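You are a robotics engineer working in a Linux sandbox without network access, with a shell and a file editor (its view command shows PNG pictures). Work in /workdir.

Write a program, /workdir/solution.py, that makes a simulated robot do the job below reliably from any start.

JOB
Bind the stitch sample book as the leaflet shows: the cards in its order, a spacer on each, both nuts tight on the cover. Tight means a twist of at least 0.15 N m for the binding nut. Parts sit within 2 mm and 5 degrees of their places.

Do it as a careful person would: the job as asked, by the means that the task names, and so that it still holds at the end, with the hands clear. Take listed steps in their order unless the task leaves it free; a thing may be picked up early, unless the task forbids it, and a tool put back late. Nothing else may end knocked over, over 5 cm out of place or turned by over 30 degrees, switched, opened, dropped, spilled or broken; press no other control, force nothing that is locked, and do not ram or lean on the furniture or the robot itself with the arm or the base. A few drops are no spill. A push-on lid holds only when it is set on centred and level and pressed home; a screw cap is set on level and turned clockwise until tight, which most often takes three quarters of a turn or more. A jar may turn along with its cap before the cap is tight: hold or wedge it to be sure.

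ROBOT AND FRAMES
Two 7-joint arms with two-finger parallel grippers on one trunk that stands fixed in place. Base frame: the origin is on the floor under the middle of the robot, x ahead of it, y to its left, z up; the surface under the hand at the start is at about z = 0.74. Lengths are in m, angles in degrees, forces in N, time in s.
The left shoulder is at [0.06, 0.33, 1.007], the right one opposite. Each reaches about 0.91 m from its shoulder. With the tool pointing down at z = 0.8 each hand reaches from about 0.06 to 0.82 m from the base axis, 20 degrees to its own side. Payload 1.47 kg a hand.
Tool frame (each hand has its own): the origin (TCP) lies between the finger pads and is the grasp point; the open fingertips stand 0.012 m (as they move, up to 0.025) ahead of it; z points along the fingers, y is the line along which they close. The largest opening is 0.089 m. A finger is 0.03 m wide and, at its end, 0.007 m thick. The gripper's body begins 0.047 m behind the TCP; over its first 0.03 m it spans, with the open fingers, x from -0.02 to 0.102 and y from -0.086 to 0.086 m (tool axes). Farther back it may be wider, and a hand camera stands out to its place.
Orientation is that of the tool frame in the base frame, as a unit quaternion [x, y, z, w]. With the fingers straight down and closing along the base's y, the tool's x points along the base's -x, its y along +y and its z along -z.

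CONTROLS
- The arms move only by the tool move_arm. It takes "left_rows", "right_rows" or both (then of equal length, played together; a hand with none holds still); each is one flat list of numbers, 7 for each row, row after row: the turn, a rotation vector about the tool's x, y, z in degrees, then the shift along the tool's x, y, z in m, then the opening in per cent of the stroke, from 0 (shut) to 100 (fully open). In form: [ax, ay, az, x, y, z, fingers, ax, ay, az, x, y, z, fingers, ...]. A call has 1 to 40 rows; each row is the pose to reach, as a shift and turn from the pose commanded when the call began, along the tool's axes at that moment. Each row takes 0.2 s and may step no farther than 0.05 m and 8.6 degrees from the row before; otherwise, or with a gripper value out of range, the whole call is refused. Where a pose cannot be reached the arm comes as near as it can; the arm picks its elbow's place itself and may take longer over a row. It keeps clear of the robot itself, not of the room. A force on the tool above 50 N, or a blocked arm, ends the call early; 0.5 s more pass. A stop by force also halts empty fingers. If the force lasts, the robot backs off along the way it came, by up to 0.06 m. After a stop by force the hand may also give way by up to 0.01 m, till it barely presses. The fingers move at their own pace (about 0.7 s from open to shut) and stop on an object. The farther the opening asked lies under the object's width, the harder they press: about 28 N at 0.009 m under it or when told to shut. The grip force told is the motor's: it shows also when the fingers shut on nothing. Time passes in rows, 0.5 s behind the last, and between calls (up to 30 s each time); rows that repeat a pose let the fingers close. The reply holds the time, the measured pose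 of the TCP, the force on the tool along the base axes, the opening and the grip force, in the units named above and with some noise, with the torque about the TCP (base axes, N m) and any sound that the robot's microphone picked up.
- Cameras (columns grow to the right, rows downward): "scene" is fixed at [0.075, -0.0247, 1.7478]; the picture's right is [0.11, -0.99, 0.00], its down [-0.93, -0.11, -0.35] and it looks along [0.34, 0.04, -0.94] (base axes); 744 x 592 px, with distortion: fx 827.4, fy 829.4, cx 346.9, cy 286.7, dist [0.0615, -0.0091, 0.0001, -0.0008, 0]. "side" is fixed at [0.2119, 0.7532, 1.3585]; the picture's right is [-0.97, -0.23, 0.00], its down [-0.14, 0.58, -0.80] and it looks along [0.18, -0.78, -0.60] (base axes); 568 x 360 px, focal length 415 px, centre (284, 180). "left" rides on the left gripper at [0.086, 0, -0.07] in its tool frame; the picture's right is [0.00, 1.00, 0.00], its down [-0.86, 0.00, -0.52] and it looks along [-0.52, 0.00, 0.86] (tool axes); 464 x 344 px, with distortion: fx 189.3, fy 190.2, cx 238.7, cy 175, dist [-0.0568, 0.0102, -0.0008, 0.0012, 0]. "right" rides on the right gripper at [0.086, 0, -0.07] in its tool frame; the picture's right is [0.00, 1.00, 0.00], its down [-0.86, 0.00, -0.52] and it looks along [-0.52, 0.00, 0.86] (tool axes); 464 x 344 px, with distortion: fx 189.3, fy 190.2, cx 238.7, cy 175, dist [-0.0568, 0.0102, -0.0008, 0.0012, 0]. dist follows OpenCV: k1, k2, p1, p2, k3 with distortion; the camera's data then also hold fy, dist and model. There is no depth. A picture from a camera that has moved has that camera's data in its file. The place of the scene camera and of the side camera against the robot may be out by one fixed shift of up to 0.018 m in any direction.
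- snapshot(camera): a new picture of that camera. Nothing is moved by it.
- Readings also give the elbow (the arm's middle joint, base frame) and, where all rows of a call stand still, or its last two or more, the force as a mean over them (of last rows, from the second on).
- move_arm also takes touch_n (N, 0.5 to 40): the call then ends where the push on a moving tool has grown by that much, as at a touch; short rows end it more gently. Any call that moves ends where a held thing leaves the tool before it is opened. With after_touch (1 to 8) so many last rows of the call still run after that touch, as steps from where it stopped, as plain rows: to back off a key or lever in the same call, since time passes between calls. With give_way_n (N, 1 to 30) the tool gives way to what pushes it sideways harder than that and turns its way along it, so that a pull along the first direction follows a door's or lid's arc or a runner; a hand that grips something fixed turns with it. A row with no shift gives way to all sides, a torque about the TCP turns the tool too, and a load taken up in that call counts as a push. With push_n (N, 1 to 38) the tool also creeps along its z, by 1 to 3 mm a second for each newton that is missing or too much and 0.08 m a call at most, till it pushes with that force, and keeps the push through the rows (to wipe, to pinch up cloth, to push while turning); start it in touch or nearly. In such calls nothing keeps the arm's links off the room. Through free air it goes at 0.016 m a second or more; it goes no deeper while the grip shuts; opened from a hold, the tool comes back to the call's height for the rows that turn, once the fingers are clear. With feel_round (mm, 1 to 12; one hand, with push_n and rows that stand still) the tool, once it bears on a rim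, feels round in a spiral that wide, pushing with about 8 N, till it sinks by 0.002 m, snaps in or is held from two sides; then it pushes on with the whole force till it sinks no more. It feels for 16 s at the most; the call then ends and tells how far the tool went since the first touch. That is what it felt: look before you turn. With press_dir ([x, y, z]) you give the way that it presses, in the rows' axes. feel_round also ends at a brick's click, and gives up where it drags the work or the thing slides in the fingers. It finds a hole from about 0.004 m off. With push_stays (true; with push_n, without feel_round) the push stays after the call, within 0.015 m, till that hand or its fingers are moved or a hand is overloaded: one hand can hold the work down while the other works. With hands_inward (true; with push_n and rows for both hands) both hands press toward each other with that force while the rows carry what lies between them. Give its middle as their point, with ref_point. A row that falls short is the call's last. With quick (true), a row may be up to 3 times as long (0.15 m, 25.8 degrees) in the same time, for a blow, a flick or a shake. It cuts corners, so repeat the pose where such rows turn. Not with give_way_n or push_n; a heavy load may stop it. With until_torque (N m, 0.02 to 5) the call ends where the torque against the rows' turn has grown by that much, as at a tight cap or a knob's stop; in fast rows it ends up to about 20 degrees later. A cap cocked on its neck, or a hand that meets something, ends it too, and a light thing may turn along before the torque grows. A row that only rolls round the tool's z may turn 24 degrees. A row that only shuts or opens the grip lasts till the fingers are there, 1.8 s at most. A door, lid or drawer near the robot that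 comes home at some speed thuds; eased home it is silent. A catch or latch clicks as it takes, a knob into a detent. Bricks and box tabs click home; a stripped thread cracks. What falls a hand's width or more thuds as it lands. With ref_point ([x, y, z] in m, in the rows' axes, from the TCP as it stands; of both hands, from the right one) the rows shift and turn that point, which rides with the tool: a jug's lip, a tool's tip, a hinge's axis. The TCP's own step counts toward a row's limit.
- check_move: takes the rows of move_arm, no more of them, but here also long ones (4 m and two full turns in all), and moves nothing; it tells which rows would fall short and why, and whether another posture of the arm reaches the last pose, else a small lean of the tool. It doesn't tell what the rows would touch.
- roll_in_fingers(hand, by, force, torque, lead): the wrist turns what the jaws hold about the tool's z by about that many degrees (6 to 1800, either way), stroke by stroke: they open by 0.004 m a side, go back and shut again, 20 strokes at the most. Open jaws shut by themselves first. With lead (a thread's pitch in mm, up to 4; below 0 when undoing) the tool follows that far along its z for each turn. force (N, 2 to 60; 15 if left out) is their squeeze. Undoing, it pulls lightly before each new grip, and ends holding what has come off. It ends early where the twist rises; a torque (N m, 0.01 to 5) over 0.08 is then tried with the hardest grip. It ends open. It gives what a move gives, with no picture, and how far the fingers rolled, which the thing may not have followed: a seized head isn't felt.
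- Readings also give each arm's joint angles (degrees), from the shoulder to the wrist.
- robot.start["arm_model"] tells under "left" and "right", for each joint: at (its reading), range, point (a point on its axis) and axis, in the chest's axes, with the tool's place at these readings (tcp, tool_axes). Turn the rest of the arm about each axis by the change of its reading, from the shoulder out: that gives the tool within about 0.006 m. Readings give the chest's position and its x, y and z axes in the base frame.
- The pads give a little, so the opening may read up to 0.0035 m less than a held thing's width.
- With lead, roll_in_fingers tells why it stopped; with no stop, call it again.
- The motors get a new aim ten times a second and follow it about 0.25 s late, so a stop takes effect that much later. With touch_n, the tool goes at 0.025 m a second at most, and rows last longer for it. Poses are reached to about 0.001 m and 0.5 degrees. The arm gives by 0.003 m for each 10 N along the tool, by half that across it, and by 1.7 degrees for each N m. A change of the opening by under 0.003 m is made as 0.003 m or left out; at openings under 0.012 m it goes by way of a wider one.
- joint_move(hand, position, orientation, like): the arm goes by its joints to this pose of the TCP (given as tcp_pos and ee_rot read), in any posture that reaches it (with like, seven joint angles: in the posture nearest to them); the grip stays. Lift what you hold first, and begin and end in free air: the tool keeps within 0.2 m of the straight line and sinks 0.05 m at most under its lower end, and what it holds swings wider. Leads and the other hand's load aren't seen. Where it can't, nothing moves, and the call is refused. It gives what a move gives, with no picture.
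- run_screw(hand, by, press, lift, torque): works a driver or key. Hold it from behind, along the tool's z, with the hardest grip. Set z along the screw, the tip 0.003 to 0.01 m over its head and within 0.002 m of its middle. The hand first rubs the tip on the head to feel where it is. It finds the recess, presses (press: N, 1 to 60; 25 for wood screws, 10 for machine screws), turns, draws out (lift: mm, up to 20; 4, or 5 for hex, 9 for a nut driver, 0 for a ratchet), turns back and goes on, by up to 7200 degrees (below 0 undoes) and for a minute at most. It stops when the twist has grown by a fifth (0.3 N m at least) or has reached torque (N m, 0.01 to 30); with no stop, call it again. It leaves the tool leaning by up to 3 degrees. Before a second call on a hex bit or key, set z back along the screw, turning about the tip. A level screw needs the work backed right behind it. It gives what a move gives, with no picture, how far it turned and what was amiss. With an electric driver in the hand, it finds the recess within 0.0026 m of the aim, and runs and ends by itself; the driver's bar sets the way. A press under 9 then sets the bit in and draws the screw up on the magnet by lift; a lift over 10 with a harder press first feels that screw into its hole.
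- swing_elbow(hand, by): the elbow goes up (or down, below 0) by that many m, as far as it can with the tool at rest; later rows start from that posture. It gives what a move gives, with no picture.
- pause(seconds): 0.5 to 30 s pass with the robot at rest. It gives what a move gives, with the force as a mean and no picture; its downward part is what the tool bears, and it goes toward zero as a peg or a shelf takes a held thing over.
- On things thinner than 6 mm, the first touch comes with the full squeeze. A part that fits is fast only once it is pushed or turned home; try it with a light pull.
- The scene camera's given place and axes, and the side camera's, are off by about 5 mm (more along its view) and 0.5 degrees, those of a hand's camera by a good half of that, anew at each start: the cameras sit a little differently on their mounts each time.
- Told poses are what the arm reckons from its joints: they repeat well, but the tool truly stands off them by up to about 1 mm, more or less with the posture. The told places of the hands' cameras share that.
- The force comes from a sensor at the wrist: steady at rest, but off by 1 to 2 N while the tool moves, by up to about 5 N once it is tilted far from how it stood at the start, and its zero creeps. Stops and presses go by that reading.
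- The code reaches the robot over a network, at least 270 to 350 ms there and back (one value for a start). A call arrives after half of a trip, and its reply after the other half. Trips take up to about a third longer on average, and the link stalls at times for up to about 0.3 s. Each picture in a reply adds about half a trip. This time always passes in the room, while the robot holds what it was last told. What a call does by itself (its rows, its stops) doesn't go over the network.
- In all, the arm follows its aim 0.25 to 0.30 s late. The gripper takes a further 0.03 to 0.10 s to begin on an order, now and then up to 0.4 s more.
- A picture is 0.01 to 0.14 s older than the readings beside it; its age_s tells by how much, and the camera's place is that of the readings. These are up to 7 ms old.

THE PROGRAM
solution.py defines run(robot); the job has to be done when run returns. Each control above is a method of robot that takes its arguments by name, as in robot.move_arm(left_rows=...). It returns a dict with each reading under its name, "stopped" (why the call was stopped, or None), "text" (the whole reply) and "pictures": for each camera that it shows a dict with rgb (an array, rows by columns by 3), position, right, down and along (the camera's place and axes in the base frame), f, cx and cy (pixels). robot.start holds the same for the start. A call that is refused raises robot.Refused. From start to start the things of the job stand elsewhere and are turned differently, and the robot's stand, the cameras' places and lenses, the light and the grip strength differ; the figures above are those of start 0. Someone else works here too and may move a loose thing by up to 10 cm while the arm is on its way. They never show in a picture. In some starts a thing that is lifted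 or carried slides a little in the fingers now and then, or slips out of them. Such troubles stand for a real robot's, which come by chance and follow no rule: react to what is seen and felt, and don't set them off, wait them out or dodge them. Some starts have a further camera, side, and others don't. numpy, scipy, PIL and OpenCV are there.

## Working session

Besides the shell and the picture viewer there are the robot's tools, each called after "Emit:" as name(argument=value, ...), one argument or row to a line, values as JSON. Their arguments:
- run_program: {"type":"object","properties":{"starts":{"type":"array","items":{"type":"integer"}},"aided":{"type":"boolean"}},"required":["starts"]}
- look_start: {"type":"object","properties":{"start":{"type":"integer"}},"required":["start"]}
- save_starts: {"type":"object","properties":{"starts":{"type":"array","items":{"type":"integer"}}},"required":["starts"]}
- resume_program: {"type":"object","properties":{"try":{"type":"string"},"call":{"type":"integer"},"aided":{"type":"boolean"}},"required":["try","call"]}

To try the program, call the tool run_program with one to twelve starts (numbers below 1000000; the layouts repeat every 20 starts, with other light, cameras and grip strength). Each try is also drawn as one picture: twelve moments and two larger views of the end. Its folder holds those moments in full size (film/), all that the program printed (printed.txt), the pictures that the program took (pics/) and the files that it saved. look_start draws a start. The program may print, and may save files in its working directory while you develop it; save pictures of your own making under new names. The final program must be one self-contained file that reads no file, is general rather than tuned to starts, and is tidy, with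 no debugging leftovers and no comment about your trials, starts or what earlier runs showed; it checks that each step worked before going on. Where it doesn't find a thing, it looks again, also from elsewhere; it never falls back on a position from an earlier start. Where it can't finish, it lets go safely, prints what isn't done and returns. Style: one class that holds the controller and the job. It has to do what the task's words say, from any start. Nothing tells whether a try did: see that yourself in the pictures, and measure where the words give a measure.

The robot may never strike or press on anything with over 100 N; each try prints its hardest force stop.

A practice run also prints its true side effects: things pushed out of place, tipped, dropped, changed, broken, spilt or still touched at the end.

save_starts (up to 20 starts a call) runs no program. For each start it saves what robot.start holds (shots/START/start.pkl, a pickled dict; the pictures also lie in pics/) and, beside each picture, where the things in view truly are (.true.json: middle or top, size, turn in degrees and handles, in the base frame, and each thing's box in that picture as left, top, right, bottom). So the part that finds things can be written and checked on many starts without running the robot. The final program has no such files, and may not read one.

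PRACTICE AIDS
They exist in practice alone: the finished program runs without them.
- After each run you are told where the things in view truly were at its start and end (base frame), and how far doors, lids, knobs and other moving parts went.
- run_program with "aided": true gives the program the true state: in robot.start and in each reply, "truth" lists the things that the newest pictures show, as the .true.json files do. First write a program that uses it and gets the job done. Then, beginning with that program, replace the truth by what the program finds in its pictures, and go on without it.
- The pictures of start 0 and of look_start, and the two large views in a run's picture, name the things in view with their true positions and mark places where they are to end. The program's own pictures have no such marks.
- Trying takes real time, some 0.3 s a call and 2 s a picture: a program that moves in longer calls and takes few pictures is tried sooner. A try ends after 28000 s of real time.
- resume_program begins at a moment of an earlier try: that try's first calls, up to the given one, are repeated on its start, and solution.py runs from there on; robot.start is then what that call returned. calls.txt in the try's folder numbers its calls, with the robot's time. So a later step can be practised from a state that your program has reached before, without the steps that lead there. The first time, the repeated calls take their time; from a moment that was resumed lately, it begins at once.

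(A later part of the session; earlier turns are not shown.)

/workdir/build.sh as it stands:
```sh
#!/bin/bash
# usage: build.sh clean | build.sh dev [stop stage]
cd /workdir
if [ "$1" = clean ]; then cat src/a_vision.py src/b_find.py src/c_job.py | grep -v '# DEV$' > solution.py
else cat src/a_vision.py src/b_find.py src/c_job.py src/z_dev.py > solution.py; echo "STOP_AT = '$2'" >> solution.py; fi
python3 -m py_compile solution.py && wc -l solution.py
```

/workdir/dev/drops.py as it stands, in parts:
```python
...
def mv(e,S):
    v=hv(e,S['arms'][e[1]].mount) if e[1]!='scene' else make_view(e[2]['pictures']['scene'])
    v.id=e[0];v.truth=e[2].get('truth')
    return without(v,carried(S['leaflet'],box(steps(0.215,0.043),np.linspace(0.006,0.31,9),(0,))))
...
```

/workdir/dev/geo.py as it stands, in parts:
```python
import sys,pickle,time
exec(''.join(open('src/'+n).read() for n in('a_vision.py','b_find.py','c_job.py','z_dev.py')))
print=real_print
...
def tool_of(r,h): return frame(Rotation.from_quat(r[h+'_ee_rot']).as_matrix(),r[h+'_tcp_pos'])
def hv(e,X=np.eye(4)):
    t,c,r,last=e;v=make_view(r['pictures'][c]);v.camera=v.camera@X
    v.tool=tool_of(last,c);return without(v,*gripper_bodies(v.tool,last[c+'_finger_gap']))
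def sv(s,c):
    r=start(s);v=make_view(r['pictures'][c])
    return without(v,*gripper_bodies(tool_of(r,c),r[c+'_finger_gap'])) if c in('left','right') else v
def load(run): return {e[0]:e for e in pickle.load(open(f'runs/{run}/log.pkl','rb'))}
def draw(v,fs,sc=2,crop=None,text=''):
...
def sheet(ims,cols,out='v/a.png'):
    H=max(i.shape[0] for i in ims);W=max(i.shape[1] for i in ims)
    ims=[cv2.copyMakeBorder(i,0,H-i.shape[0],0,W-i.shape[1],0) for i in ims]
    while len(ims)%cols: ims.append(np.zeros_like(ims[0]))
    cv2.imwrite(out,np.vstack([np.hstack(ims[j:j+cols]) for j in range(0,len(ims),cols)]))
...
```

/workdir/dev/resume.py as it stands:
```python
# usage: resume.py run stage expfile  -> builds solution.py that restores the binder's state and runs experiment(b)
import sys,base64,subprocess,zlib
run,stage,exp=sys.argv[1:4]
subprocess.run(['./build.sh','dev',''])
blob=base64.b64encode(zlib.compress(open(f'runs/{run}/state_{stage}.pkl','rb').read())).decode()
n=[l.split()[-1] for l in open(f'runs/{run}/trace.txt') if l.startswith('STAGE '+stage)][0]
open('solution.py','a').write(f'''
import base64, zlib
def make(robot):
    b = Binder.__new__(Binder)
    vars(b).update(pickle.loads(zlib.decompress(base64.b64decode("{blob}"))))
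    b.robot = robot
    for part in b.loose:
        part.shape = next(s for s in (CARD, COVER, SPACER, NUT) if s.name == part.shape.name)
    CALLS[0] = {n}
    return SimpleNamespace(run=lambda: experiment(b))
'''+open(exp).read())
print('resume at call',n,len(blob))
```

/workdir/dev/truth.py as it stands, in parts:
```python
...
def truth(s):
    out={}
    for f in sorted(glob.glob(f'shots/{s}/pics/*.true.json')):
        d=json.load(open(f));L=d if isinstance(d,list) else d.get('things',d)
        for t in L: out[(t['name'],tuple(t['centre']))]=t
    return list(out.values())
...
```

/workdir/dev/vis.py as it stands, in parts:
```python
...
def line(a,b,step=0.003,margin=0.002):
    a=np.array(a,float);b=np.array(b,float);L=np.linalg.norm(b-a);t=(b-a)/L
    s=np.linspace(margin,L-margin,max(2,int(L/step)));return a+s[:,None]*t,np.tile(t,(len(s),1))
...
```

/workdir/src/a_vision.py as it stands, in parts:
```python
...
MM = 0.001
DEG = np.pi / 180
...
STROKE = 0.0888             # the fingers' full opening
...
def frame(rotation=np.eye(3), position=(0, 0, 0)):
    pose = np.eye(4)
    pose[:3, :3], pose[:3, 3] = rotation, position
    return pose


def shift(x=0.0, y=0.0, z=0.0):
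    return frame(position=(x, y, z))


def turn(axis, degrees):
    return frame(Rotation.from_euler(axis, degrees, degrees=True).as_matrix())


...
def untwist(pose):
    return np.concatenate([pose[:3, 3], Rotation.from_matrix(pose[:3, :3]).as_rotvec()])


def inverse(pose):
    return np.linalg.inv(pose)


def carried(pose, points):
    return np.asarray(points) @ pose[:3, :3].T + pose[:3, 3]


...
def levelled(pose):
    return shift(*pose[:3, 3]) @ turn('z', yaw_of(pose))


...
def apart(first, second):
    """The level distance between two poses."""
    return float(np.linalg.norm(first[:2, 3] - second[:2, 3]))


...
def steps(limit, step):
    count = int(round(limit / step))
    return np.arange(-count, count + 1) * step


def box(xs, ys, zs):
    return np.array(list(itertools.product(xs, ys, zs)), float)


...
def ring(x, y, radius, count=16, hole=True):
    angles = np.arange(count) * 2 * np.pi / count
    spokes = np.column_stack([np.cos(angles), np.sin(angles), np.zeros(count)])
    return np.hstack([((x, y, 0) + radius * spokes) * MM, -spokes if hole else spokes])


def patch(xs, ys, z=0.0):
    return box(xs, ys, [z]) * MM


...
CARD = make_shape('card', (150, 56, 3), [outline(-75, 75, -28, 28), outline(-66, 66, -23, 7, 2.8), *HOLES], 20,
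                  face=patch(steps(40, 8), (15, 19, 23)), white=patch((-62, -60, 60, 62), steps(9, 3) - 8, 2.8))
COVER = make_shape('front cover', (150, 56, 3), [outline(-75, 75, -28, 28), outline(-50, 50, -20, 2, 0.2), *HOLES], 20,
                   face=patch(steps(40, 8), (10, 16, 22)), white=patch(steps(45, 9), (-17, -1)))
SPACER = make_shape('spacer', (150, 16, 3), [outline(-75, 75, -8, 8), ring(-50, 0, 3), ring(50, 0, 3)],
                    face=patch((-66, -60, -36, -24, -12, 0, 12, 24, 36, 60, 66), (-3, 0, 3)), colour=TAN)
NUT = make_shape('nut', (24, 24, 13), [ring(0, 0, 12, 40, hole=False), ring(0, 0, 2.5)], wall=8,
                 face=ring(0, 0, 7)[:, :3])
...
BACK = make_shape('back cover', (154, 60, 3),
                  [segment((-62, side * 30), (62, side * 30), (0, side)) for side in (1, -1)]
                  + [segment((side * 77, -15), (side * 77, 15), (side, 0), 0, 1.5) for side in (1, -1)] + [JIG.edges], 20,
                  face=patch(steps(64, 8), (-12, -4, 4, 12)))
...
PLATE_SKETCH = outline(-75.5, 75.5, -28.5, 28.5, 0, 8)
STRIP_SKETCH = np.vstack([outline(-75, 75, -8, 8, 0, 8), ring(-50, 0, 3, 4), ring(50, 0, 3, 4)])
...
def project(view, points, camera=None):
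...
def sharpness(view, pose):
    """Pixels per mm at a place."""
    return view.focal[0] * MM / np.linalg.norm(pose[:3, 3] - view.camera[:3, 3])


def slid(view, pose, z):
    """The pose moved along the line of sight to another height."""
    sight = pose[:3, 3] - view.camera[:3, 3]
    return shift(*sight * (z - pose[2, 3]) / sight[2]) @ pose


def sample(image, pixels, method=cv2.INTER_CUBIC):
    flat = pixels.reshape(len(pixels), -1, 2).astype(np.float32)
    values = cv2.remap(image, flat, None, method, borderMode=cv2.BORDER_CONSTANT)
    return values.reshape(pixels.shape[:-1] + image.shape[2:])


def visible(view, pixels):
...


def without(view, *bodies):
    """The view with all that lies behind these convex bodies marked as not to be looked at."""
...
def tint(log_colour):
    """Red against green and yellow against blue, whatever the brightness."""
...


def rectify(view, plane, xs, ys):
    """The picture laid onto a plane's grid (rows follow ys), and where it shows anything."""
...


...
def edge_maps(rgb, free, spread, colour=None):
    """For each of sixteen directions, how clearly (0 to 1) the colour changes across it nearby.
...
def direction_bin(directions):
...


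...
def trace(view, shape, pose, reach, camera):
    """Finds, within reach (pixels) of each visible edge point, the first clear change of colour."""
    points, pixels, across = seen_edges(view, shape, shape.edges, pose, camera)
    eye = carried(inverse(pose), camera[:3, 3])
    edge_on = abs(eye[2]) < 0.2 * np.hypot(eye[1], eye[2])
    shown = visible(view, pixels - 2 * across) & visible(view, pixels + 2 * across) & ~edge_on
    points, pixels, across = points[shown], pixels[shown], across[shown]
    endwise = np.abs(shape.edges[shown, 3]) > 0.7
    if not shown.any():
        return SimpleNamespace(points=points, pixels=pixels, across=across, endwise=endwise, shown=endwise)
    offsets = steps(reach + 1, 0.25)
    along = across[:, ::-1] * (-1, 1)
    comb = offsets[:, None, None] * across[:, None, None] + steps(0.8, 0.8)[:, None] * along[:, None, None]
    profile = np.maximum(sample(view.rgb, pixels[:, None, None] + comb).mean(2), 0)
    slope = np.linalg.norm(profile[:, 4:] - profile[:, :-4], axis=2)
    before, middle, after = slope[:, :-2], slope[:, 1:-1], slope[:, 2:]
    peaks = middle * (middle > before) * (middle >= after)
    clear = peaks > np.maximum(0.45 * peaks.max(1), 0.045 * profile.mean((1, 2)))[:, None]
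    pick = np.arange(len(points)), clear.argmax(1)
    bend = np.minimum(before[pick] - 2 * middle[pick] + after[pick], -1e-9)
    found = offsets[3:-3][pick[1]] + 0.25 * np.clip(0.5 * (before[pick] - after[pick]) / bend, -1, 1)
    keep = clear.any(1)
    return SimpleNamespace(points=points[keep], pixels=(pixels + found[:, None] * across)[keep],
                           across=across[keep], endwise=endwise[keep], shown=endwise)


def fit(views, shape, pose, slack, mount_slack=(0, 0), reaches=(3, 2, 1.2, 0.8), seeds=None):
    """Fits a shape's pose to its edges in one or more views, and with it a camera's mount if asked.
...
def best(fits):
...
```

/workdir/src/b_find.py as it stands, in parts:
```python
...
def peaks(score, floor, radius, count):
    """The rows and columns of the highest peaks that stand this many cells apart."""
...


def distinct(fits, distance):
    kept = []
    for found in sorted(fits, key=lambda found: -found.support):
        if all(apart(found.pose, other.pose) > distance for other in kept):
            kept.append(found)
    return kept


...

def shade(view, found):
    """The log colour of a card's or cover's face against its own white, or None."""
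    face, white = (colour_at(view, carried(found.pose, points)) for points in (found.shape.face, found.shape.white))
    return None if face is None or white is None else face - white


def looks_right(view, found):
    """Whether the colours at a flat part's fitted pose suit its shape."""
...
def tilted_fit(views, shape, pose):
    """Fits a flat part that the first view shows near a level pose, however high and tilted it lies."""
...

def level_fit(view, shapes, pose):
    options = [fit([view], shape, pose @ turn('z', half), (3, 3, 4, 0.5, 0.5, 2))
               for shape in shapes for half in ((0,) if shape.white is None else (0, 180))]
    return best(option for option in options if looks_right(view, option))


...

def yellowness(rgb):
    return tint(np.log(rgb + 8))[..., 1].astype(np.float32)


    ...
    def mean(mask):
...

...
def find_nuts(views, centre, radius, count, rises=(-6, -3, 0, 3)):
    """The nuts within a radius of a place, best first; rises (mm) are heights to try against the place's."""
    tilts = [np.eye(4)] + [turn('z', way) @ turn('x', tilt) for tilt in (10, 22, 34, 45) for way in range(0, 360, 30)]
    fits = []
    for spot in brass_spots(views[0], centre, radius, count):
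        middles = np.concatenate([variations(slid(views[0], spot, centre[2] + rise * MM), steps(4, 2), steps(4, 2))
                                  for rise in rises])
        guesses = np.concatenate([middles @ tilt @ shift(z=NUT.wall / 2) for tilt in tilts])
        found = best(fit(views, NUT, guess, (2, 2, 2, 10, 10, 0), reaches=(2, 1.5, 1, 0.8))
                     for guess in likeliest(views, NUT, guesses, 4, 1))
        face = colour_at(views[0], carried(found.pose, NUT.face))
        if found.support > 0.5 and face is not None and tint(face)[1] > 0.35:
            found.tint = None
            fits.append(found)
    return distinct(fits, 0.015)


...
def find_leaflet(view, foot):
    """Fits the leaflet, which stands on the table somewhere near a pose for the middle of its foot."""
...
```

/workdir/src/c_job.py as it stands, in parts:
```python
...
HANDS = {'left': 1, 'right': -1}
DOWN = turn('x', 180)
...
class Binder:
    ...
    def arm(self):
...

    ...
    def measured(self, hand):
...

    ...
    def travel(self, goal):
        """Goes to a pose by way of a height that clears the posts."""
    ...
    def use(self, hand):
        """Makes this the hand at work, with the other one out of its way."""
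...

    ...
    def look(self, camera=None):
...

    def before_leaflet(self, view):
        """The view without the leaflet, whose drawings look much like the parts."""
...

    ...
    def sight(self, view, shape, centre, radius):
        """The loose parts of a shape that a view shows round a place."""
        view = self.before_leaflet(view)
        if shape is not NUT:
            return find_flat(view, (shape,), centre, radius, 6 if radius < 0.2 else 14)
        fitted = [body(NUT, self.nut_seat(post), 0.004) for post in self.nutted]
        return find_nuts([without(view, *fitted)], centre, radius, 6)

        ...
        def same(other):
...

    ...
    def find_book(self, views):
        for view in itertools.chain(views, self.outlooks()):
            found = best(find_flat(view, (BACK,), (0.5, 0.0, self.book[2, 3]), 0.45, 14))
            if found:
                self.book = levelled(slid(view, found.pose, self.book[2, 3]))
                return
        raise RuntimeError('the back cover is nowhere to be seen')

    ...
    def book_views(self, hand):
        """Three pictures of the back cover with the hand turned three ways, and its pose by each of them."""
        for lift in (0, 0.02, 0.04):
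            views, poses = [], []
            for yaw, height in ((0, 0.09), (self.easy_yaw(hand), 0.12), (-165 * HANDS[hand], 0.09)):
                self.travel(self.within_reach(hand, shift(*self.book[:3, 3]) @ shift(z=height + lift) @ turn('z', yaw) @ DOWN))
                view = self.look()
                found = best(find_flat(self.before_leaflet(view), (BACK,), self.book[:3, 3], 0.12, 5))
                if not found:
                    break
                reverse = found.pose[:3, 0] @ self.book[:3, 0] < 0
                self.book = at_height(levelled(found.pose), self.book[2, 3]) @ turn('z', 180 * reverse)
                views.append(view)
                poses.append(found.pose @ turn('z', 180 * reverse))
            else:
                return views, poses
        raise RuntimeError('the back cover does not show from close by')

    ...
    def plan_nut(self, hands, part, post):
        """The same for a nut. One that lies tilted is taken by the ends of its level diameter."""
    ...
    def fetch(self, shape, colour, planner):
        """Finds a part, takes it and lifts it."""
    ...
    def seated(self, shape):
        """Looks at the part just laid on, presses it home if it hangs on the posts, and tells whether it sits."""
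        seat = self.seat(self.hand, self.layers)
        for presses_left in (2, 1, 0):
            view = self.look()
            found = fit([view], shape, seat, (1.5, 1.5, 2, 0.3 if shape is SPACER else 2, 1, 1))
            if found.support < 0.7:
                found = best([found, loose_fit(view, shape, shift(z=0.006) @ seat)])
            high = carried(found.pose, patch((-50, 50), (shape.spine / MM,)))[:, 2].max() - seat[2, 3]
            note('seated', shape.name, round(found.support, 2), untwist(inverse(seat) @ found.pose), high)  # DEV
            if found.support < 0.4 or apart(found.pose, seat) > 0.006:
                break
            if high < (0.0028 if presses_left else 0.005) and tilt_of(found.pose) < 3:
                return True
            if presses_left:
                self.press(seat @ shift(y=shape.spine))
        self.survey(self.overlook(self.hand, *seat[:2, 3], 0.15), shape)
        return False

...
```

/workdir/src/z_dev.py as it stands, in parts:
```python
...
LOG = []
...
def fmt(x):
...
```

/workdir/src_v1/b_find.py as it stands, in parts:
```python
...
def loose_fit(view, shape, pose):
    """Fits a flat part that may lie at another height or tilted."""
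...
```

View /workdir/v/a.png

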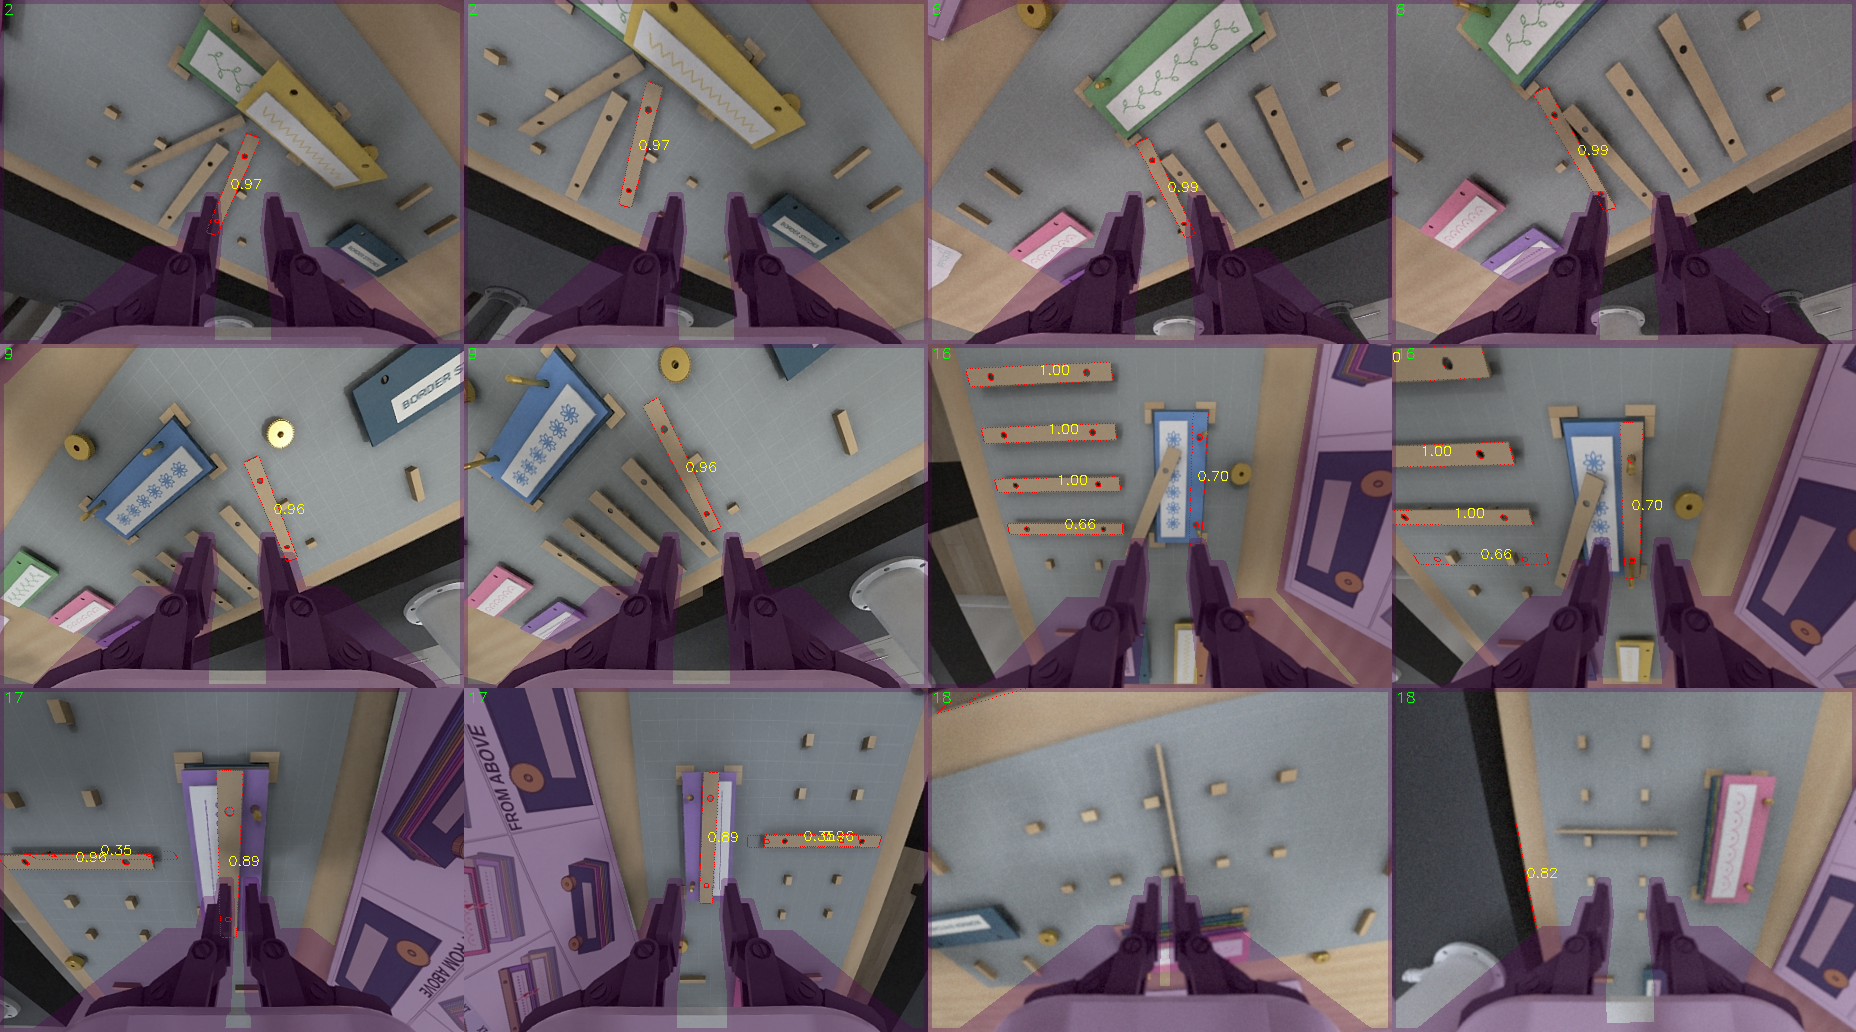

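```bash
cd /workdir && python3 - <<'E'
p='src/a_vision.py';s=open(p).read()
s=s.replace("    edge_on = abs(eye[2]) < 0.2 * np.hypot(eye[1], eye[2])\n","    edge_on = shape.width / MM * sharpness(view, pose) * abs(eye[2]) < 4.5 * np.hypot(eye[1], eye[2])\n")
open(p,'w').write(s)
p='src/b_find.py';s=open(p).read()
old=s[s.index('def distinct'):s.index('def shade')]
new='''def askew(first, second):
    """The angle between the lengths of two flat parts."""
    return np.arccos(min(1.0, abs(first[:3, 0] @ second[:3, 0]))) / DEG


def in_line(first, second, across, degrees):
    """Whether two flat parts' poses differ by little more than a shift along their length."""
    x, y, _ = carried(inverse(levelled(first)), second[:3, 3])
    return abs(x) < 0.06 and abs(y) < across and askew(first, second) < degrees


def distinct(fits, same):
    kept = []
    for found in sorted(fits, key=lambda found: -found.support):
        if not any(same(other.pose, found.pose) for other in kept):
            kept.append(found)
    return kept


def sweep(view, shape, centre, radius, count):
    """Level poses round a place, best first, at which the picture shows an outline like the shape's."""
    cell, border, sketch = 0.002, 45, STRIP_SKETCH if shape is SPACER else PLATE_SKETCH
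    offsets = steps(radius + shape.length / 2, cell)
    rgb, free = rectify(view, shift(*centre), offsets, offsets)
    maps = np.pad(edge_maps(rgb, free, 3, shape.colour), ((0, 0), (border, border), (border, border)))
    score, yaws = np.zeros(free.shape, np.float32), np.zeros(free.shape)
    for yaw in range(0, 180, 3):
        corners = np.round(carried(turn('z', yaw), sketch[:, :3])[:, :2] / cell).astype(int) + border
        total = np.zeros_like(score)
        for direction, (column, row) in zip(direction_bin(carried(turn('z', yaw), sketch[:, 3:])), corners):
            total += maps[direction, row:row + len(offsets), column:column + len(offsets)]
        yaws[total > score] = yaw
        score = np.maximum(score, total)
    score *= np.maximum(*np.abs(np.meshgrid(offsets, offsets))) <= radius
    spots = [SimpleNamespace(support=score[row, column],
                             pose=shift(*centre) @ shift(offsets[column], offsets[row]) @ turn('z', yaws[row, column]))
             for row, column in peaks(score / len(sketch), 0.2, 3, 4 * count)]
    return [spot.pose for spot in distinct(spots, lambda *poses: in_line(*poses, 0.005, 7))[:count]]


'''
s=s.replace(old,new)
old=s[s.index('def level_fit'):s.index('def yellowness')]
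new='''def level_fit(view, shape, pose):
    options = [fit([view], shape, pose @ turn('z', half), (3, 3, 4, 0.5, 0.5, 2))
               for half in ((0,) if shape.white is None else (0, 180))]
    return best(option for option in options if looks_right(view, option))


def find_flat(views, shape, centre, radius, count, tilted=False):
    """The flat parts of a shape that lie within a radius of a place, best first; level ones only, unless asked."""
    fits = []
    for first, view in enumerate(views):
        for pose in sweep(view, shape, centre, radius, count):
            if any(found.support > 0.85 and apart(slid(view, found.pose, centre[2]), pose) < 0.006 for found in fits):
                continue
            found = tilted_fit(views[first:] + views[:first], shape, pose) if tilted else level_fit(view, shape, pose)
            if found and found.support > (0.74 if shape is not BACK and not tilted else 0.6) and looks_right(view, found):
                found.tint = tint(shade(view, found)) if shape is CARD else None
                fits.append(found)
    return distinct(fits, lambda *poses: in_line(*poses, 0.008, 8))


'''
s=s.replace(old,new)
s=s.replace("return distinct(fits, 0.015)","return distinct(fits, lambda *poses: apart(*poses) < 0.015)")
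open(p,'w').write(s)
E
cat > dev/s2.py <<'E'
exec(open('/workdir/dev/geo.py').read())
N={'sample card':CARD,'front cover':COVER,'spacer strip':SPACER,'back cover':BACK}
for s in map(int,sys.argv[1:]):
    T=truth(s);out=[]
    lf=[t for t in T if 'leaflet' in t['name']]
    for cam in ('scene',):
        v=sv(s,cam)
        foot=shift(*[t for t in T if t['name']=='back cover'][0]['centre'][:2],0.74)@shift(0.14)@turn('z',-90)
        f=find_leaflet(v,foot)
        vv=without(v,carried(f.pose,box(steps(0.215,0.043),np.linspace(0.006,0.31,9),(0,))))
        for name,sh in N.items():
            fs=find_flat([v if sh is BACK else vv],sh,(0.5,0,0.749 if sh is BACK else 0.756),0.5,14)
            tr=[t for t in T if t['name']==name]
            good=[min(np.linalg.norm(f.pose[:2,3]-t['centre'][:2]) for t in tr)<0.03 for f in fs]
            out.append('%s %d/%d%s'%(sh.name[:5],sum(good),len(tr),''.join(' X%.2f'%f.support for f,g in zip(fs,good) if not g)))
    print(s,*out,sep=' | ')
E
(python3 dev/s2.py 0 1 2 3 4 5 6 7 8 9 > /tmp/a.txt &  python3 dev/s2.py 10 11 12 13 14 15 16 17 18 19 > /tmp/b.txt; wait); cat /tmp/a.txt /tmp/b.txt
(python3 dev/s1.py far > /tmp/far.txt &  python3 dev/s1.py near > /tmp/near.txt; wait); cat /tmp/far.txt /tmp/near.txt | sed 's/ o[0-9.]*\/[0-9.]*//g; s/ e([^)]*)//'
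```

```text
0 | card 4/5 | front 1/1 | space 5/5 | back  1/1
1 | card 2/5 | front 0/1 | space 5/5 | back  1/1
2 | card 3/5 | front 1/1 | space 5/5 | back  1/1
3 | card 1/5 | front 0/1 | space 5/5 | back  1/1
4 | card 4/5 | front 1/1 | space 5/5 | back  1/1
5 | card 5/5 | front 1/1 | space 5/5 | back  1/1
6 | card 4/5 | front 1/1 | space 5/5 | back  1/1
7 | card 2/5 | front 1/1 | space 4/5 | back  0/1
8 | card 2/5 | front 0/1 | space 5/5 | back  1/1
9 | card 1/5 | front 0/1 | space 5/5 | back  1/1
10 | card 3/5 | front 1/1 X0.76 | space 5/5 | back  1/1
11 | card 2/5 | front 1/1 | space 4/5 | back  0/1
12 | card 3/5 | front 1/1 | space 4/5 | back  1/1
13 | card 4/5 | front 1/1 | space 5/5 | back  1/1
14 | card 5/5 | front 1/1 | space 5/5 | back  1/1
15 | card 4/5 | front 1/1 | space 5/5 | back  1/1
16 | card 2/5 | front 1/1 | space 5/5 | back  1/1
17 | card 5/5 | front 1/1 | space 5/5 | back  1/1
18 | card 5/5 | front 1/1 | space 5/5 | back  1/1
19 | card 2/5 | front 1/1 | space 4/5 | back  1/1
0 spacer 38 6s *0.73 tilt 33 r-33*/0.67
1 card 34 7s *0.89 tilt 35 r35*/0.83
2 spacer 4 6s *0.98 tilt 5 r-2*/0.79
3 front cover 7 6s *0.94 tilt 6 r0*/0.80
4 spacer 3 7s *0.92 tilt 4 r-3*/0.78
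5 card 16 8s *0.90 tilt 17 r17*/0.80
6 spacer 4 5s *0.99 tilt 4 r0*/0.76
7 card 8 8s *0.82 tilt 8 r5*/0.86
8 spacer 0 5s *0.98 tilt 0 r0*/0.76
9 spacer 0 5s *0.98 tilt 0 r-0*/0.77
10 card 5 7s *0.83 tilt 6 r1*/0.71
11 spacer 13 7s *0.85 tilt 13 r-12*/0.81
12 spacer 0 6s *0.99 tilt 0 r0*/0.76
13 spacer 11 8s *0.92 tilt 13 r-12*/0.74
14 spacer 16 7s *0.94 tilt 16 r-15*/0.83
15 card 9 3s X0.98(543 -250 757 t8)/0.84
16 spacer 0 3s X1.00(480 114 756 t3)/0.87 X1.00(481 59 757 t1)/0.87 X0.92(589 29 756 t13)/0.73 X0.69(645 59 755 t7)/0.38 X0.66(477 1 748 t5)/0.45
17 spacer 0 4s X0.96(430 9 757 t0)/0.84 *0.89 tilt 2 r-1*/0.72
18 spacer 70 4s 
19 card 0 4s 
0 spacer 38 5s *0.83 tilt 38 r-38*/0.68
1 card 34 5s *0.91 tilt 35 r35*/0.85
2 spacer 4 2s *0.94 tilt 4 r0*/0.83
3 front cover 7 4s *0.84 tilt 6 r0*/0.80
4 spacer 3 5s *1.00 tilt 2 r-2*/0.79
5 card 16 4s *0.89 tilt 17 r17*/0.78
6 spacer 4 4s *0.96 tilt 4 r-1*/0.82
7 card 8 5s *0.96 tilt 8 r5*/0.87
8 spacer 0 4s *1.00 tilt 0 r0*/0.80
9 spacer 0 3s *0.93 tilt 2 r2*/0.78
10 card 5 4s *0.87 tilt 6 r2*/0.74
11 spacer 13 5s *0.89 tilt 13 r-12*/0.79
12 spacer 0 5s *0.88 tilt 0 r-0*/0.77
13 spacer 11 5s *0.88 tilt 12 r-11*/0.78
14 spacer 16 4s *0.98 tilt 17 r-16*/0.82
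```

```bash
cd /workdir && sed "s#'src/'+n#'src_v1/'+n#" dev/geo.py > /tmp/geo1.py && sed "s#/workdir/dev/geo.py#/tmp/geo1.py#; s#find_flat(\[v if sh is BACK else vv\],sh,#find_flat(v if sh is BACK else vv,(sh,),#" dev/s2.py > /tmp/s2.py && (python3 /tmp/s2.py 0 1 2 3 7 8 > /tmp/a.txt &  python3 /tmp/s2.py 9 10 11 12 16 19 > /tmp/b.txt; wait); cat /tmp/a.txt /tmp/b.txt; grep -A8 "held thing" runs/012_start11/trace.txt | grep PIC
```

```text
0 | card 4/5 | front 1/1 | space 5/5 | back  1/1
1 | card 2/5 | front 0/1 | space 5/5 | back  1/1
2 | card 3/5 | front 1/1 | space 5/5 | back  1/1
3 | card 1/5 | front 0/1 | space 5/5 | back  1/1
7 | card 2/5 | front 1/1 | space 3/5 | back  0/1
8 | card 2/5 | front 0/1 | space 5/5 | back  1/1
9 | card 1/5 | front 0/1 | space 5/5 | back  1/1
10 | card 3/5 | front 1/1 X0.76 | space 5/5 | back  1/1
11 | card 2/5 | front 1/1 | space 4/5 | back  0/1
12 | card 3/5 | front 1/1 | space 4/5 | back  1/1
16 | card 2/5 | front 1/1 | space 5/5 | back  1/1
19 | card 2/5 | front 1/1 | space 4/5 | back  1/1
   #66 PIC 17 left
   #70 PIC 18 left
   #71 PIC 19 scene
```

```bash
cd /workdir && python3 - <<'E'
exec(open('/workdir/dev/geo.py').read());exec(open('dev/drops.py').read())
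# gather nut crops with truth from aided runs
ims=[];seen=set()
for f in sorted(glob.glob('runs/012*/log.pkl')):
    run=f.split('/')[1];L=load(run);S=pickle.load(open(f'runs/{run}/state_ready.pkl','rb'))
    for e in L.values():
        if e[1]=='scene' or e[0]<7: continue
        v=mv(e,S)
        for t in v.truth or []:
            if t['name']!='binding nut': continue
            c=np.array(t['centre']);p=project(v,c);sh=sharpness(v,shift(*c))
            key=(run,tuple(np.round(c,2)))
            if sh>1.05 and 35<p[0]<429 and 35<p[1]<309 and v.free[int(p[1]),int(p[0])] and sum(k==key for k in seen if 0)==0:
                n=sum(1 for k in seen if k[:2]==key)
                if n>=(3 if t['tilt']>3 else 1): continue
                seen.add(key+(n,));x,y=p.astype(int);v.free[:]=1
                ims.append(draw(v,[],2.4,(x-35,x+35,y-35,y+35),f"{run[9:]}:{e[0]} t{t['tilt']} {c[2]:.3f}"))
print(len(ims));sheet(ims[:32],8)
E
```

```text
18
```

View /workdir/v/a.png

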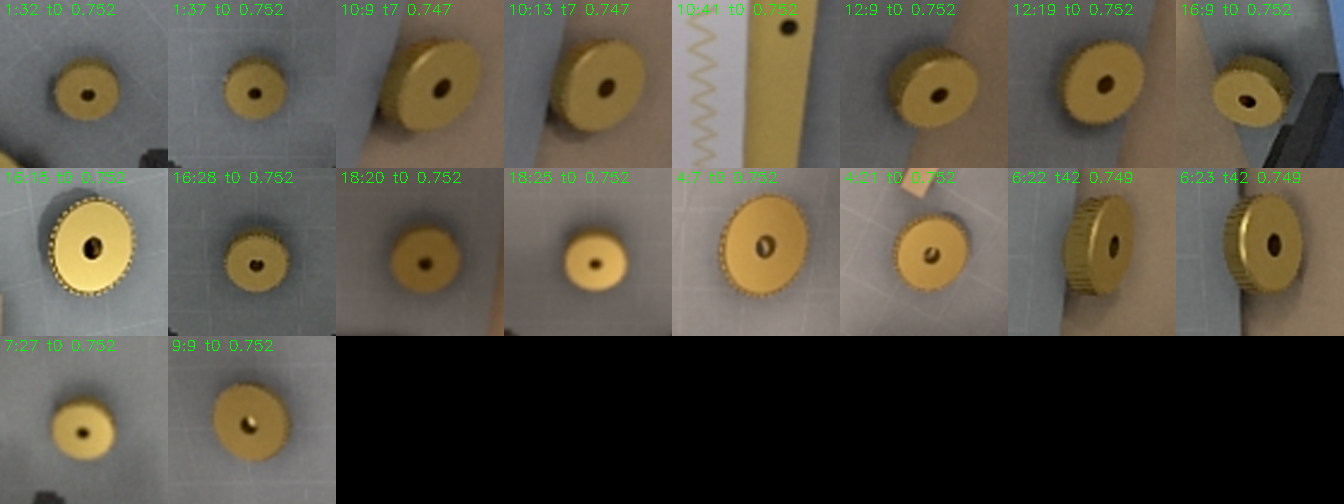

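```bash
cd /workdir && cat > exp/e3.py <<'E'
def experiment(b):
    nut = b.fetch(NUT, None, lambda hands, part: b.plan_nut(['right'], part, 0.05))
    print('EXP got', fmt(untwist(nut.pose)))
    b.look()
    # hold the nut in the middle, and look at it from the side with the left camera
    b.travel(shift(0.42, -0.02, 0.95) @ turn('z', 90) @ DOWN)
    b.look()
    spot = (b.measured('right') @ b.held.grip)[:3, 3] - (0, 0, 0.006)
    held, b.held, b.hand = b.held, None, 'left'
    b.arm.gap = STROKE
    for up, dist in ((0, 0.16), (-15, 0.16), (0, 0.125)):
        # camera looks along -y, picture's down is -z
        cam = frame(np.array([[-1, 0, 0], [0, 0, -1], [0, -1, 0]]).T.astype(float), spot) @ turn('x', -up) @ shift(z=-dist)
        for half in (180, 0):
            tool = cam @ turn('z', half) @ turn('x', -14) @ inverse(b.arm.camera)
            try:
                b.readings = b.robot.joint_move(hand='left', position=tool[:3, 3].tolist(), orientation=Rotation.from_matrix(tool[:3, :3]).as_quat().tolist())
            except Exception as e:
                print('EXP refused', up, dist, half, str(e)[:100]); continue
            b.look()
            print('EXP pic', len(LOG) - 1, up, dist, half)
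            break
E
python3 - <<'E'
import re
s=open('/workdir/src/c_job.py').read()
s=s.replace("find_flat(view, (shape,), centre","find_flat([view], shape, centre").replace("find_flat(view, (BACK,),","find_flat([view], BACK,").replace("find_flat(self.before_leaflet(view), (BACK,),","find_flat([self.before_leaflet(view)], BACK,").replace("loose_fit(view, shape,","tilted_fit([view], shape,")
open('/workdir/src/c_job.py','w').write(s)
E
python3 dev/resume.py 009_start0 ready exp/e3.py
```

```text
1457 solution.py
resume at call 23 10708
```

Emit:
resume_program(
  try="009_start0",
  call=23,
)

```text
start 0: the program ran to its end; ended at 133 s after 33 calls; force stops 0; side effects: sb nut1 is still touched; sb pink is still touched; picture: runs/013_start0/film.png
truly, at the start (base frame, m): sample card middle [0.348, -0.275, 0.758], turned -90.0 degrees; spacer strip middle [0.38, 0.12, 0.756], turned 0.0 degrees; sample card middle [0.548, 0.295, 0.758], turned -90.0 degrees; spacer strip middle [0.38, 0.065, 0.756], turned 0.0 degrees; sample card middle [0.548, -0.275, 0.758], turned -90.0 degrees; spacer strip middle [0.38, 0.01, 0.756], turned 0.0 degrees; sample card middle [0.348, 0.295, 0.758], turned -90.0 degrees; spacer strip middle [0.38, -0.045, 0.756], turned 0.0 degrees; sample card middle [0.448, 0.295, 0.758], turned -90.0 degrees; spacer strip middle [0.38, -0.1, 0.756], turned 0.0 degrees; front cover middle [0.448, -0.275, 0.756], turned -90.0 degrees; binding nut middle [0.604, 0.235, 0.752], turned -105.0 degrees; binding nut middle [0.335, -0.134, 0.752], turned -99.0 degrees; book parts board middle [0.448, 0.01, 0.747], turned -90.0 degrees; sample book leaflet middle [0.747, -0.022, 0.873], turned -90.0 degrees; back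 cover middle [0.523, 0.01, 0.768], turned -90.0 degrees
truly, at the end (base frame, m): sample card middle [0.348, -0.275, 0.758], turned -90.0 degrees; spacer strip middle [0.38, 0.12, 0.756], turned 0.0 degrees; sample card middle [0.548, 0.295, 0.758], turned -90.0 degrees; spacer strip middle [0.38, 0.065, 0.756], turned 0.0 degrees; sample card middle [0.548, -0.275, 0.758], turned -90.0 degrees; spacer strip middle [0.38, 0.01, 0.756], turned 0.0 degrees; sample card middle [0.348, 0.295, 0.758], turned -90.0 degrees; spacer strip middle [0.38, -0.045, 0.756], turned 0.0 degrees; sample card middle [0.444, 0.278, 0.762], turned -90.0 degrees; spacer strip middle [0.38, -0.1, 0.756], turned 0.0 degrees; front cover middle [0.448, -0.275, 0.756], turned -90.0 degrees; binding nut middle [0.604, 0.235, 0.752], turned -105.0 degrees; binding nut middle [0.42, -0.02, 0.927], turned -99.0 degrees; book parts board middle [0.448, 0.01, 0.747], turned -90.0 degrees; back cover middle [0.523, 0.01, 0.768], turned -90.0 degrees; sample book leaflet middle [0.747, -0.022, 0.873], turned -90.0 degrees
EXP got [335.7 -134.7 758.2 | 3.80 3.77 -29.58]
EXP refused 0 0.16 180 it found no way there; nothing moved
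EXP pic 12 0 0.16 0
EXP pic 13 -15 0.16 180
EXP refused 0 0.125 180 it found no way there; nothing moved
EXP pic 14 0 0.125 0
wall 137.42553758621216 epoch 1798136761.6976616
```

```bash
cd /workdir && python3 - <<'E'
exec(open('/workdir/dev/geo.py').read())
L=load('013_start0');print(list(L))
S=pickle.load(open('runs/009_start0/state_ready.pkl','rb'))
ims=[]
for i in sorted(L)[-3:]:
    e=L[i];v=hv(e,S['arms'][e[1]].mount);v.free[:]=1
    r=e[3];c=carried(tool_of(r,'right'),(0,0,0.024));p=project(v,c);x,y=p.astype(int)
    print(i,p,sharpness(v,shift(*c)),v.camera[:3,3])
    # resample on a plane through the nut facing the camera
    d=v.camera[:3,3]-c;d/=np.linalg.norm(d);ex=np.cross((0,0,1),d);ex/=np.linalg.norm(ex);ey=np.cross(d,ex)
    xs=steps(0.022,0.0001);grid=np.stack(np.meshgrid(xs,-xs,[0.]),-1)[:,:,0]
    im=np.clip(sample(v.rgb,project(v,carried(frame(np.column_stack([ex,ey,d]),c),grid))),0,255)
    im=np.ascontiguousarray((255*(im/255)**.7).astype(np.uint8)[...,::-1])
    for k in range(20,441,20):
        cv2.line(im,(k,0),(k,5),(0,0,255));cv2.line(im,(0,k),(5,k),(0,0,255))
        if k%40==20: cv2.putText(im,str((k-220)//10),(k-5,15),0,.3,(0,0,255));cv2.putText(im,str((220-k)//10),(7,k+3),0,.3,(0,0,255))
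    ims.append(im)
sheet(ims,3)
E
```

```text
[0, 1, 2, 3, 4, 5, 6, 7, 8, 9, 10, 11, 12, 13, 14]
12 [240.93 140.88] 1.1812330987335113 [0.42 0.14 0.94]
13 [239.3  125.06] 1.2019881451312373 [0.42 0.13 0.89]
14 [231.89 146.78] 1.5416280131567972 [0.42 0.1  0.94]
```

View /workdir/v/a.png

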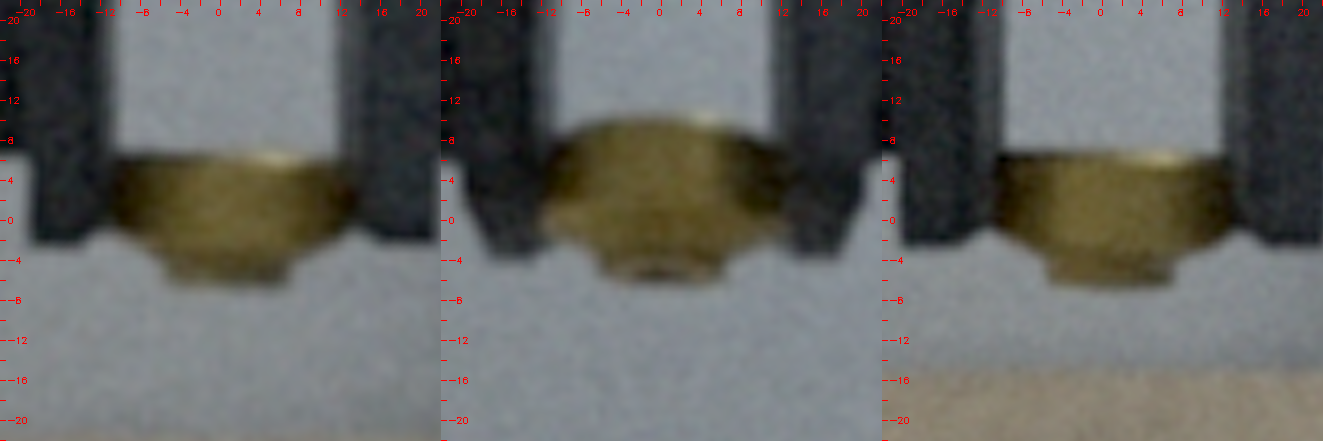

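```bash
cd /workdir && cat > dev/n1.py <<'E'
exec(open('/workdir/dev/geo.py').read());exec(open('dev/drops.py').read())
import matplotlib; matplotlib.use('Agg'); import matplotlib.pyplot as plt
fig,ax=plt.subplots(2,5,figsize=(17,7));ax=ax.ravel()
for a,f in zip(ax,sorted(glob.glob('runs/012*/log.pkl'))):
    run=f.split('/')[1];L=load(run);S=pickle.load(open(f'runs/{run}/state_ready.pkl','rb'))
    for e in L.values():
        if e[1]=='scene' or e[0]<7: continue
        v=mv(e,S);sm=cv2.GaussianBlur(v.rgb,(0,0),0.7)
        def put(pts,c):
            px=project(v,pts);px=px[visible(v,px)]
            if len(px): 
                lc=np.log(np.maximum(sample(sm,px),0)+4);a.plot(lc[:,:2].mean(1),tint(lc)[:,1],c,ms=2)
        for t in v.truth or []:
            c=shift(*t['centre'])
            if sharpness(v,c)<0.8: continue
            if t['name']=='binding nut' and t['tilt']==0:
                put(carried(c@shift(z=0.0074),ring(0,0,7)[:,:3]),'r.')
                r=ring(0,0,12,32);p=carried(c@shift(z=0.003),r[:,:3]);d=v.camera[:3,3]-p;d/=np.linalg.norm(d,axis=1)[:,None]
                put(p[(d*-r[:,3:]).sum(1)>0.45],'m.')
            if t['name']=='spacer strip' and t['tilt']==0: put(carried(c@shift(z=0.002)@turn('z',t['yaw']),SPACER.face[::4]),'g.')
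            if t['name']=='book parts board':
                put(carried(shift(*t['centre'][:2],0.74),patch((175,185),steps(200,50))),'b.')
                put(carried(shift(*t['centre'][:2],0.746),patch((140,),steps(200,50))),'k.')
    a.set_title(run);a.set_xlim(3,5.7);a.set_ylim(-0.3,1.3);a.grid()
plt.tight_layout();plt.savefig('v/a.png',dpi=80)
E
python3 dev/n1.py
```

```text
Traceback (most recent call last):
  File "/workdir/dev/n1.py", line 2, in <module>
    import matplotlib; matplotlib.use('Agg'); import matplotlib.pyplot as plt
    ^^^^^^^^^^^^^^^^^
ModuleNotFoundError: No module named 'matplotlib'
```

View /workdir/v/a.png

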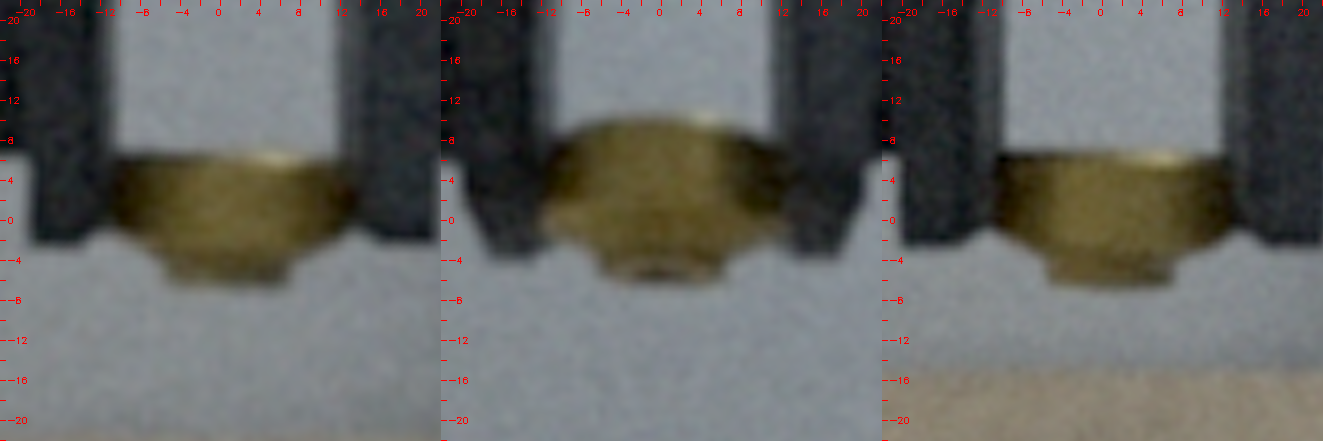

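```bash
cd /workdir && python3 - <<'E'
s=open('dev/n1.py').read()
s=s.replace("import matplotlib; matplotlib.use('Agg'); import matplotlib.pyplot as plt\nfig,ax=plt.subplots(2,5,figsize=(17,7));ax=ax.ravel()\nfor a,f in zip(ax,sorted(glob.glob('runs/012*/log.pkl'))):","for f in sorted(glob.glob('runs/012*/log.pkl')):\n    A={}")
s=s.replace("a.plot(lc[:,:2].mean(1),tint(lc)[:,1],c,ms=2)","A.setdefault((e[1],c),[]).append(np.column_stack([lc[:,:2].mean(1),tint(lc)[:,1]]))")
s=s[:s.index("    a.set_title")]+'''    for h in HANDS:
        if (h,'r.') in A: print(run[9:],h,*['%s y%s b%s'%(n,np.percentile(np.vstack(A[h,c])[:,1],(8,50,92)),np.percentile(np.vstack(A[h,c])[:,0],(8,92)).round(1)) for n,c in (('top','r.'),('wall','m.'),('sp','g.'),('tab','b.'),('brd','k.')) if (h,c) in A])
'''
open('dev/n1.py','w').write(s)
E
python3 dev/n1.py | sed 's/0\././g; s/  */ /g'
```

```text
Traceback (most recent call last):
  File "/workdir/dev/n1.py", line 18, in <module>
    put(p[(d*-r[:,3:]).sum(1)>0.45],'m.')
    ~~~^^^^^^^^^^^^^^^^^^^^^^^^^^^^^^^^^^
  File "/workdir/dev/n1.py", line 9, in put
    px=project(v,pts);px=px[visible(v,px)]
                            ~~~~~~~^^^^^^
  File "<string>", line 229, in visible
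  File "<string>", line 223, in sample
ValueError: cannot reshape array of size 0 into shape (0,newaxis,2)
```

```bash
cd /workdir && sed -i 's/            px=project(v,pts);/            if not len(pts): return\n            px=project(v,pts);/' dev/n1.py && python3 dev/n1.py | sed 's/0\././g; s/  */ /g'
```

```text
1 left top y[.72 .73 .76] b[4.6 4.7] wall y[.94 .98 1.02] b[4.2 4.3] sp y[.23 .25 .27] b[4.3 4.8] tab y[.26 .29 .33] b[4.1 4.8] brd y[-.04 -.03 -.02] b[4.4 4.6]
1 right top y[.67 .74 .79] b[4.3 4.9] wall y[.57 .92 1.21] b[3.8 4.8] sp y[.24 .26 .69] b[4.2 4.9] tab y[.27 .3 .33] b[4.2 4.7] brd y[-.04 -.03 -.01] b[4.2 4.6]
10 right top y[.42 .75 .79] b[4.5 4.9] wall y[.65 .68 .71] b[4.1 4.7] sp y[.16 .26 .27] b[4.3 4.8] tab y[.28 .3 .33] b[4.4 4.7] brd y[-.03 -.02 -.01] b[4.3 4.5]
11 left top y[.75 .77 .79] b[4.8 4.9] wall y[1.04 1.15 1.24] b[4.1 4.2] sp y[.15 .28 .29] b[4.5 5. ] tab y[.29 .31 .72] b[4.6 4.9] brd y[-.01 -. .07] b[4.4 4.7]
12 right top y[.77 .82 .85] b[4.5 4.7] wall y[.78 .85 .98] b[3.9 4.3] sp y[.3 .31 .33] b[4.5 4.9] tab y[.33 .35 .37] b[4.4 4.7] brd y[.02 .03 .05] b[4.2 4.5]
16 left top y[.75 .79 .82] b[4.8 5.1] wall y[.66 .7 .76] b[4.4 4.4] sp y[.3 .32 .33] b[4.9 5. ] tab y[.33 .35 .37] b[4.6 5. ] brd y[.02 .03 .04] b[4.4 4.8]
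16 right top y[.41 .74 .79] b[4.6 5.5] wall y[.32 .66 .76] b[3.9 4.3] sp y[.26 .28 .29] b[4.5 5.1] tab y[.29 .31 .33] b[4.4 5. ] brd y[-.02 -.01 .01] b[4.3 4.8]
18 right top y[.79 .86 .96] b[4.4 5.2] wall y[.75 .78 .8 ] b[4.1 4.2] sp y[.38 .39 .41] b[4.4 4.9] tab y[.41 .43 .45] b[4.3 4.8] brd y[.1 .1 .11] b[4.2 4.6]
4 right top y[.61 .85 .9 ] b[4.8 5.5] wall y[.73 .8 .86] b[4.3 4.5] sp y[.37 .38 .39] b[4.6 5.1] tab y[.39 .42 .44] b[4.4 4.9] brd y[.09 .1 .11] b[4.3 4.8]
6 right top y[.62 .73 .81] b[4.5 5.4] wall y[.69 .8 1. ] b[3.9 4.3] sp y[.28 .3 .3 ] b[4.6 4.8] tab y[.32 .34 .36] b[4.4 4.6] brd y[-. .01 .05] b[4.1 4.5]
7 left top y[.58 .71 .74] b[4.9 5.5] wall y[.64 .69 .75] b[4. 4.3] sp y[.31 .31 .32] b[4.8 4.9] tab y[.32 .34 .36] b[4.6 4.9] brd y[.02 .03 .04] b[4.4 4.7]
7 right top y[.67 .68 .69] b[5.1 5.2] wall y[.91 1.02 1.18] b[3.8 4.1] sp y[.31 .32 .33] b[4.5 4.9] tab y[.33 .35 .37] b[4.5 4.8] brd y[.02 .03 .12] b[4.3 4.6]
9 left top y[.78 .8 .81] b[4.7 4.7] wall y[.59 .68 .7 ] b[4.1 4.1] sp y[.29 .29 .3 ] b[4.8 4.9] tab y[.31 .33 .34] b[4.5 4.7] brd y[. .01 .01] b[4.4 4.6]
9 right top y[-.41 .78 .82] b[4.4 4.8] wall y[-.44 -.04 .95] b[3.8 4.5] sp y[.27 .31 .33] b[4.5 4.9] tab y[.32 .34 .36] b[4.5 4.8] brd y[.01 .02 .03] b[4.4 4.7]
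```

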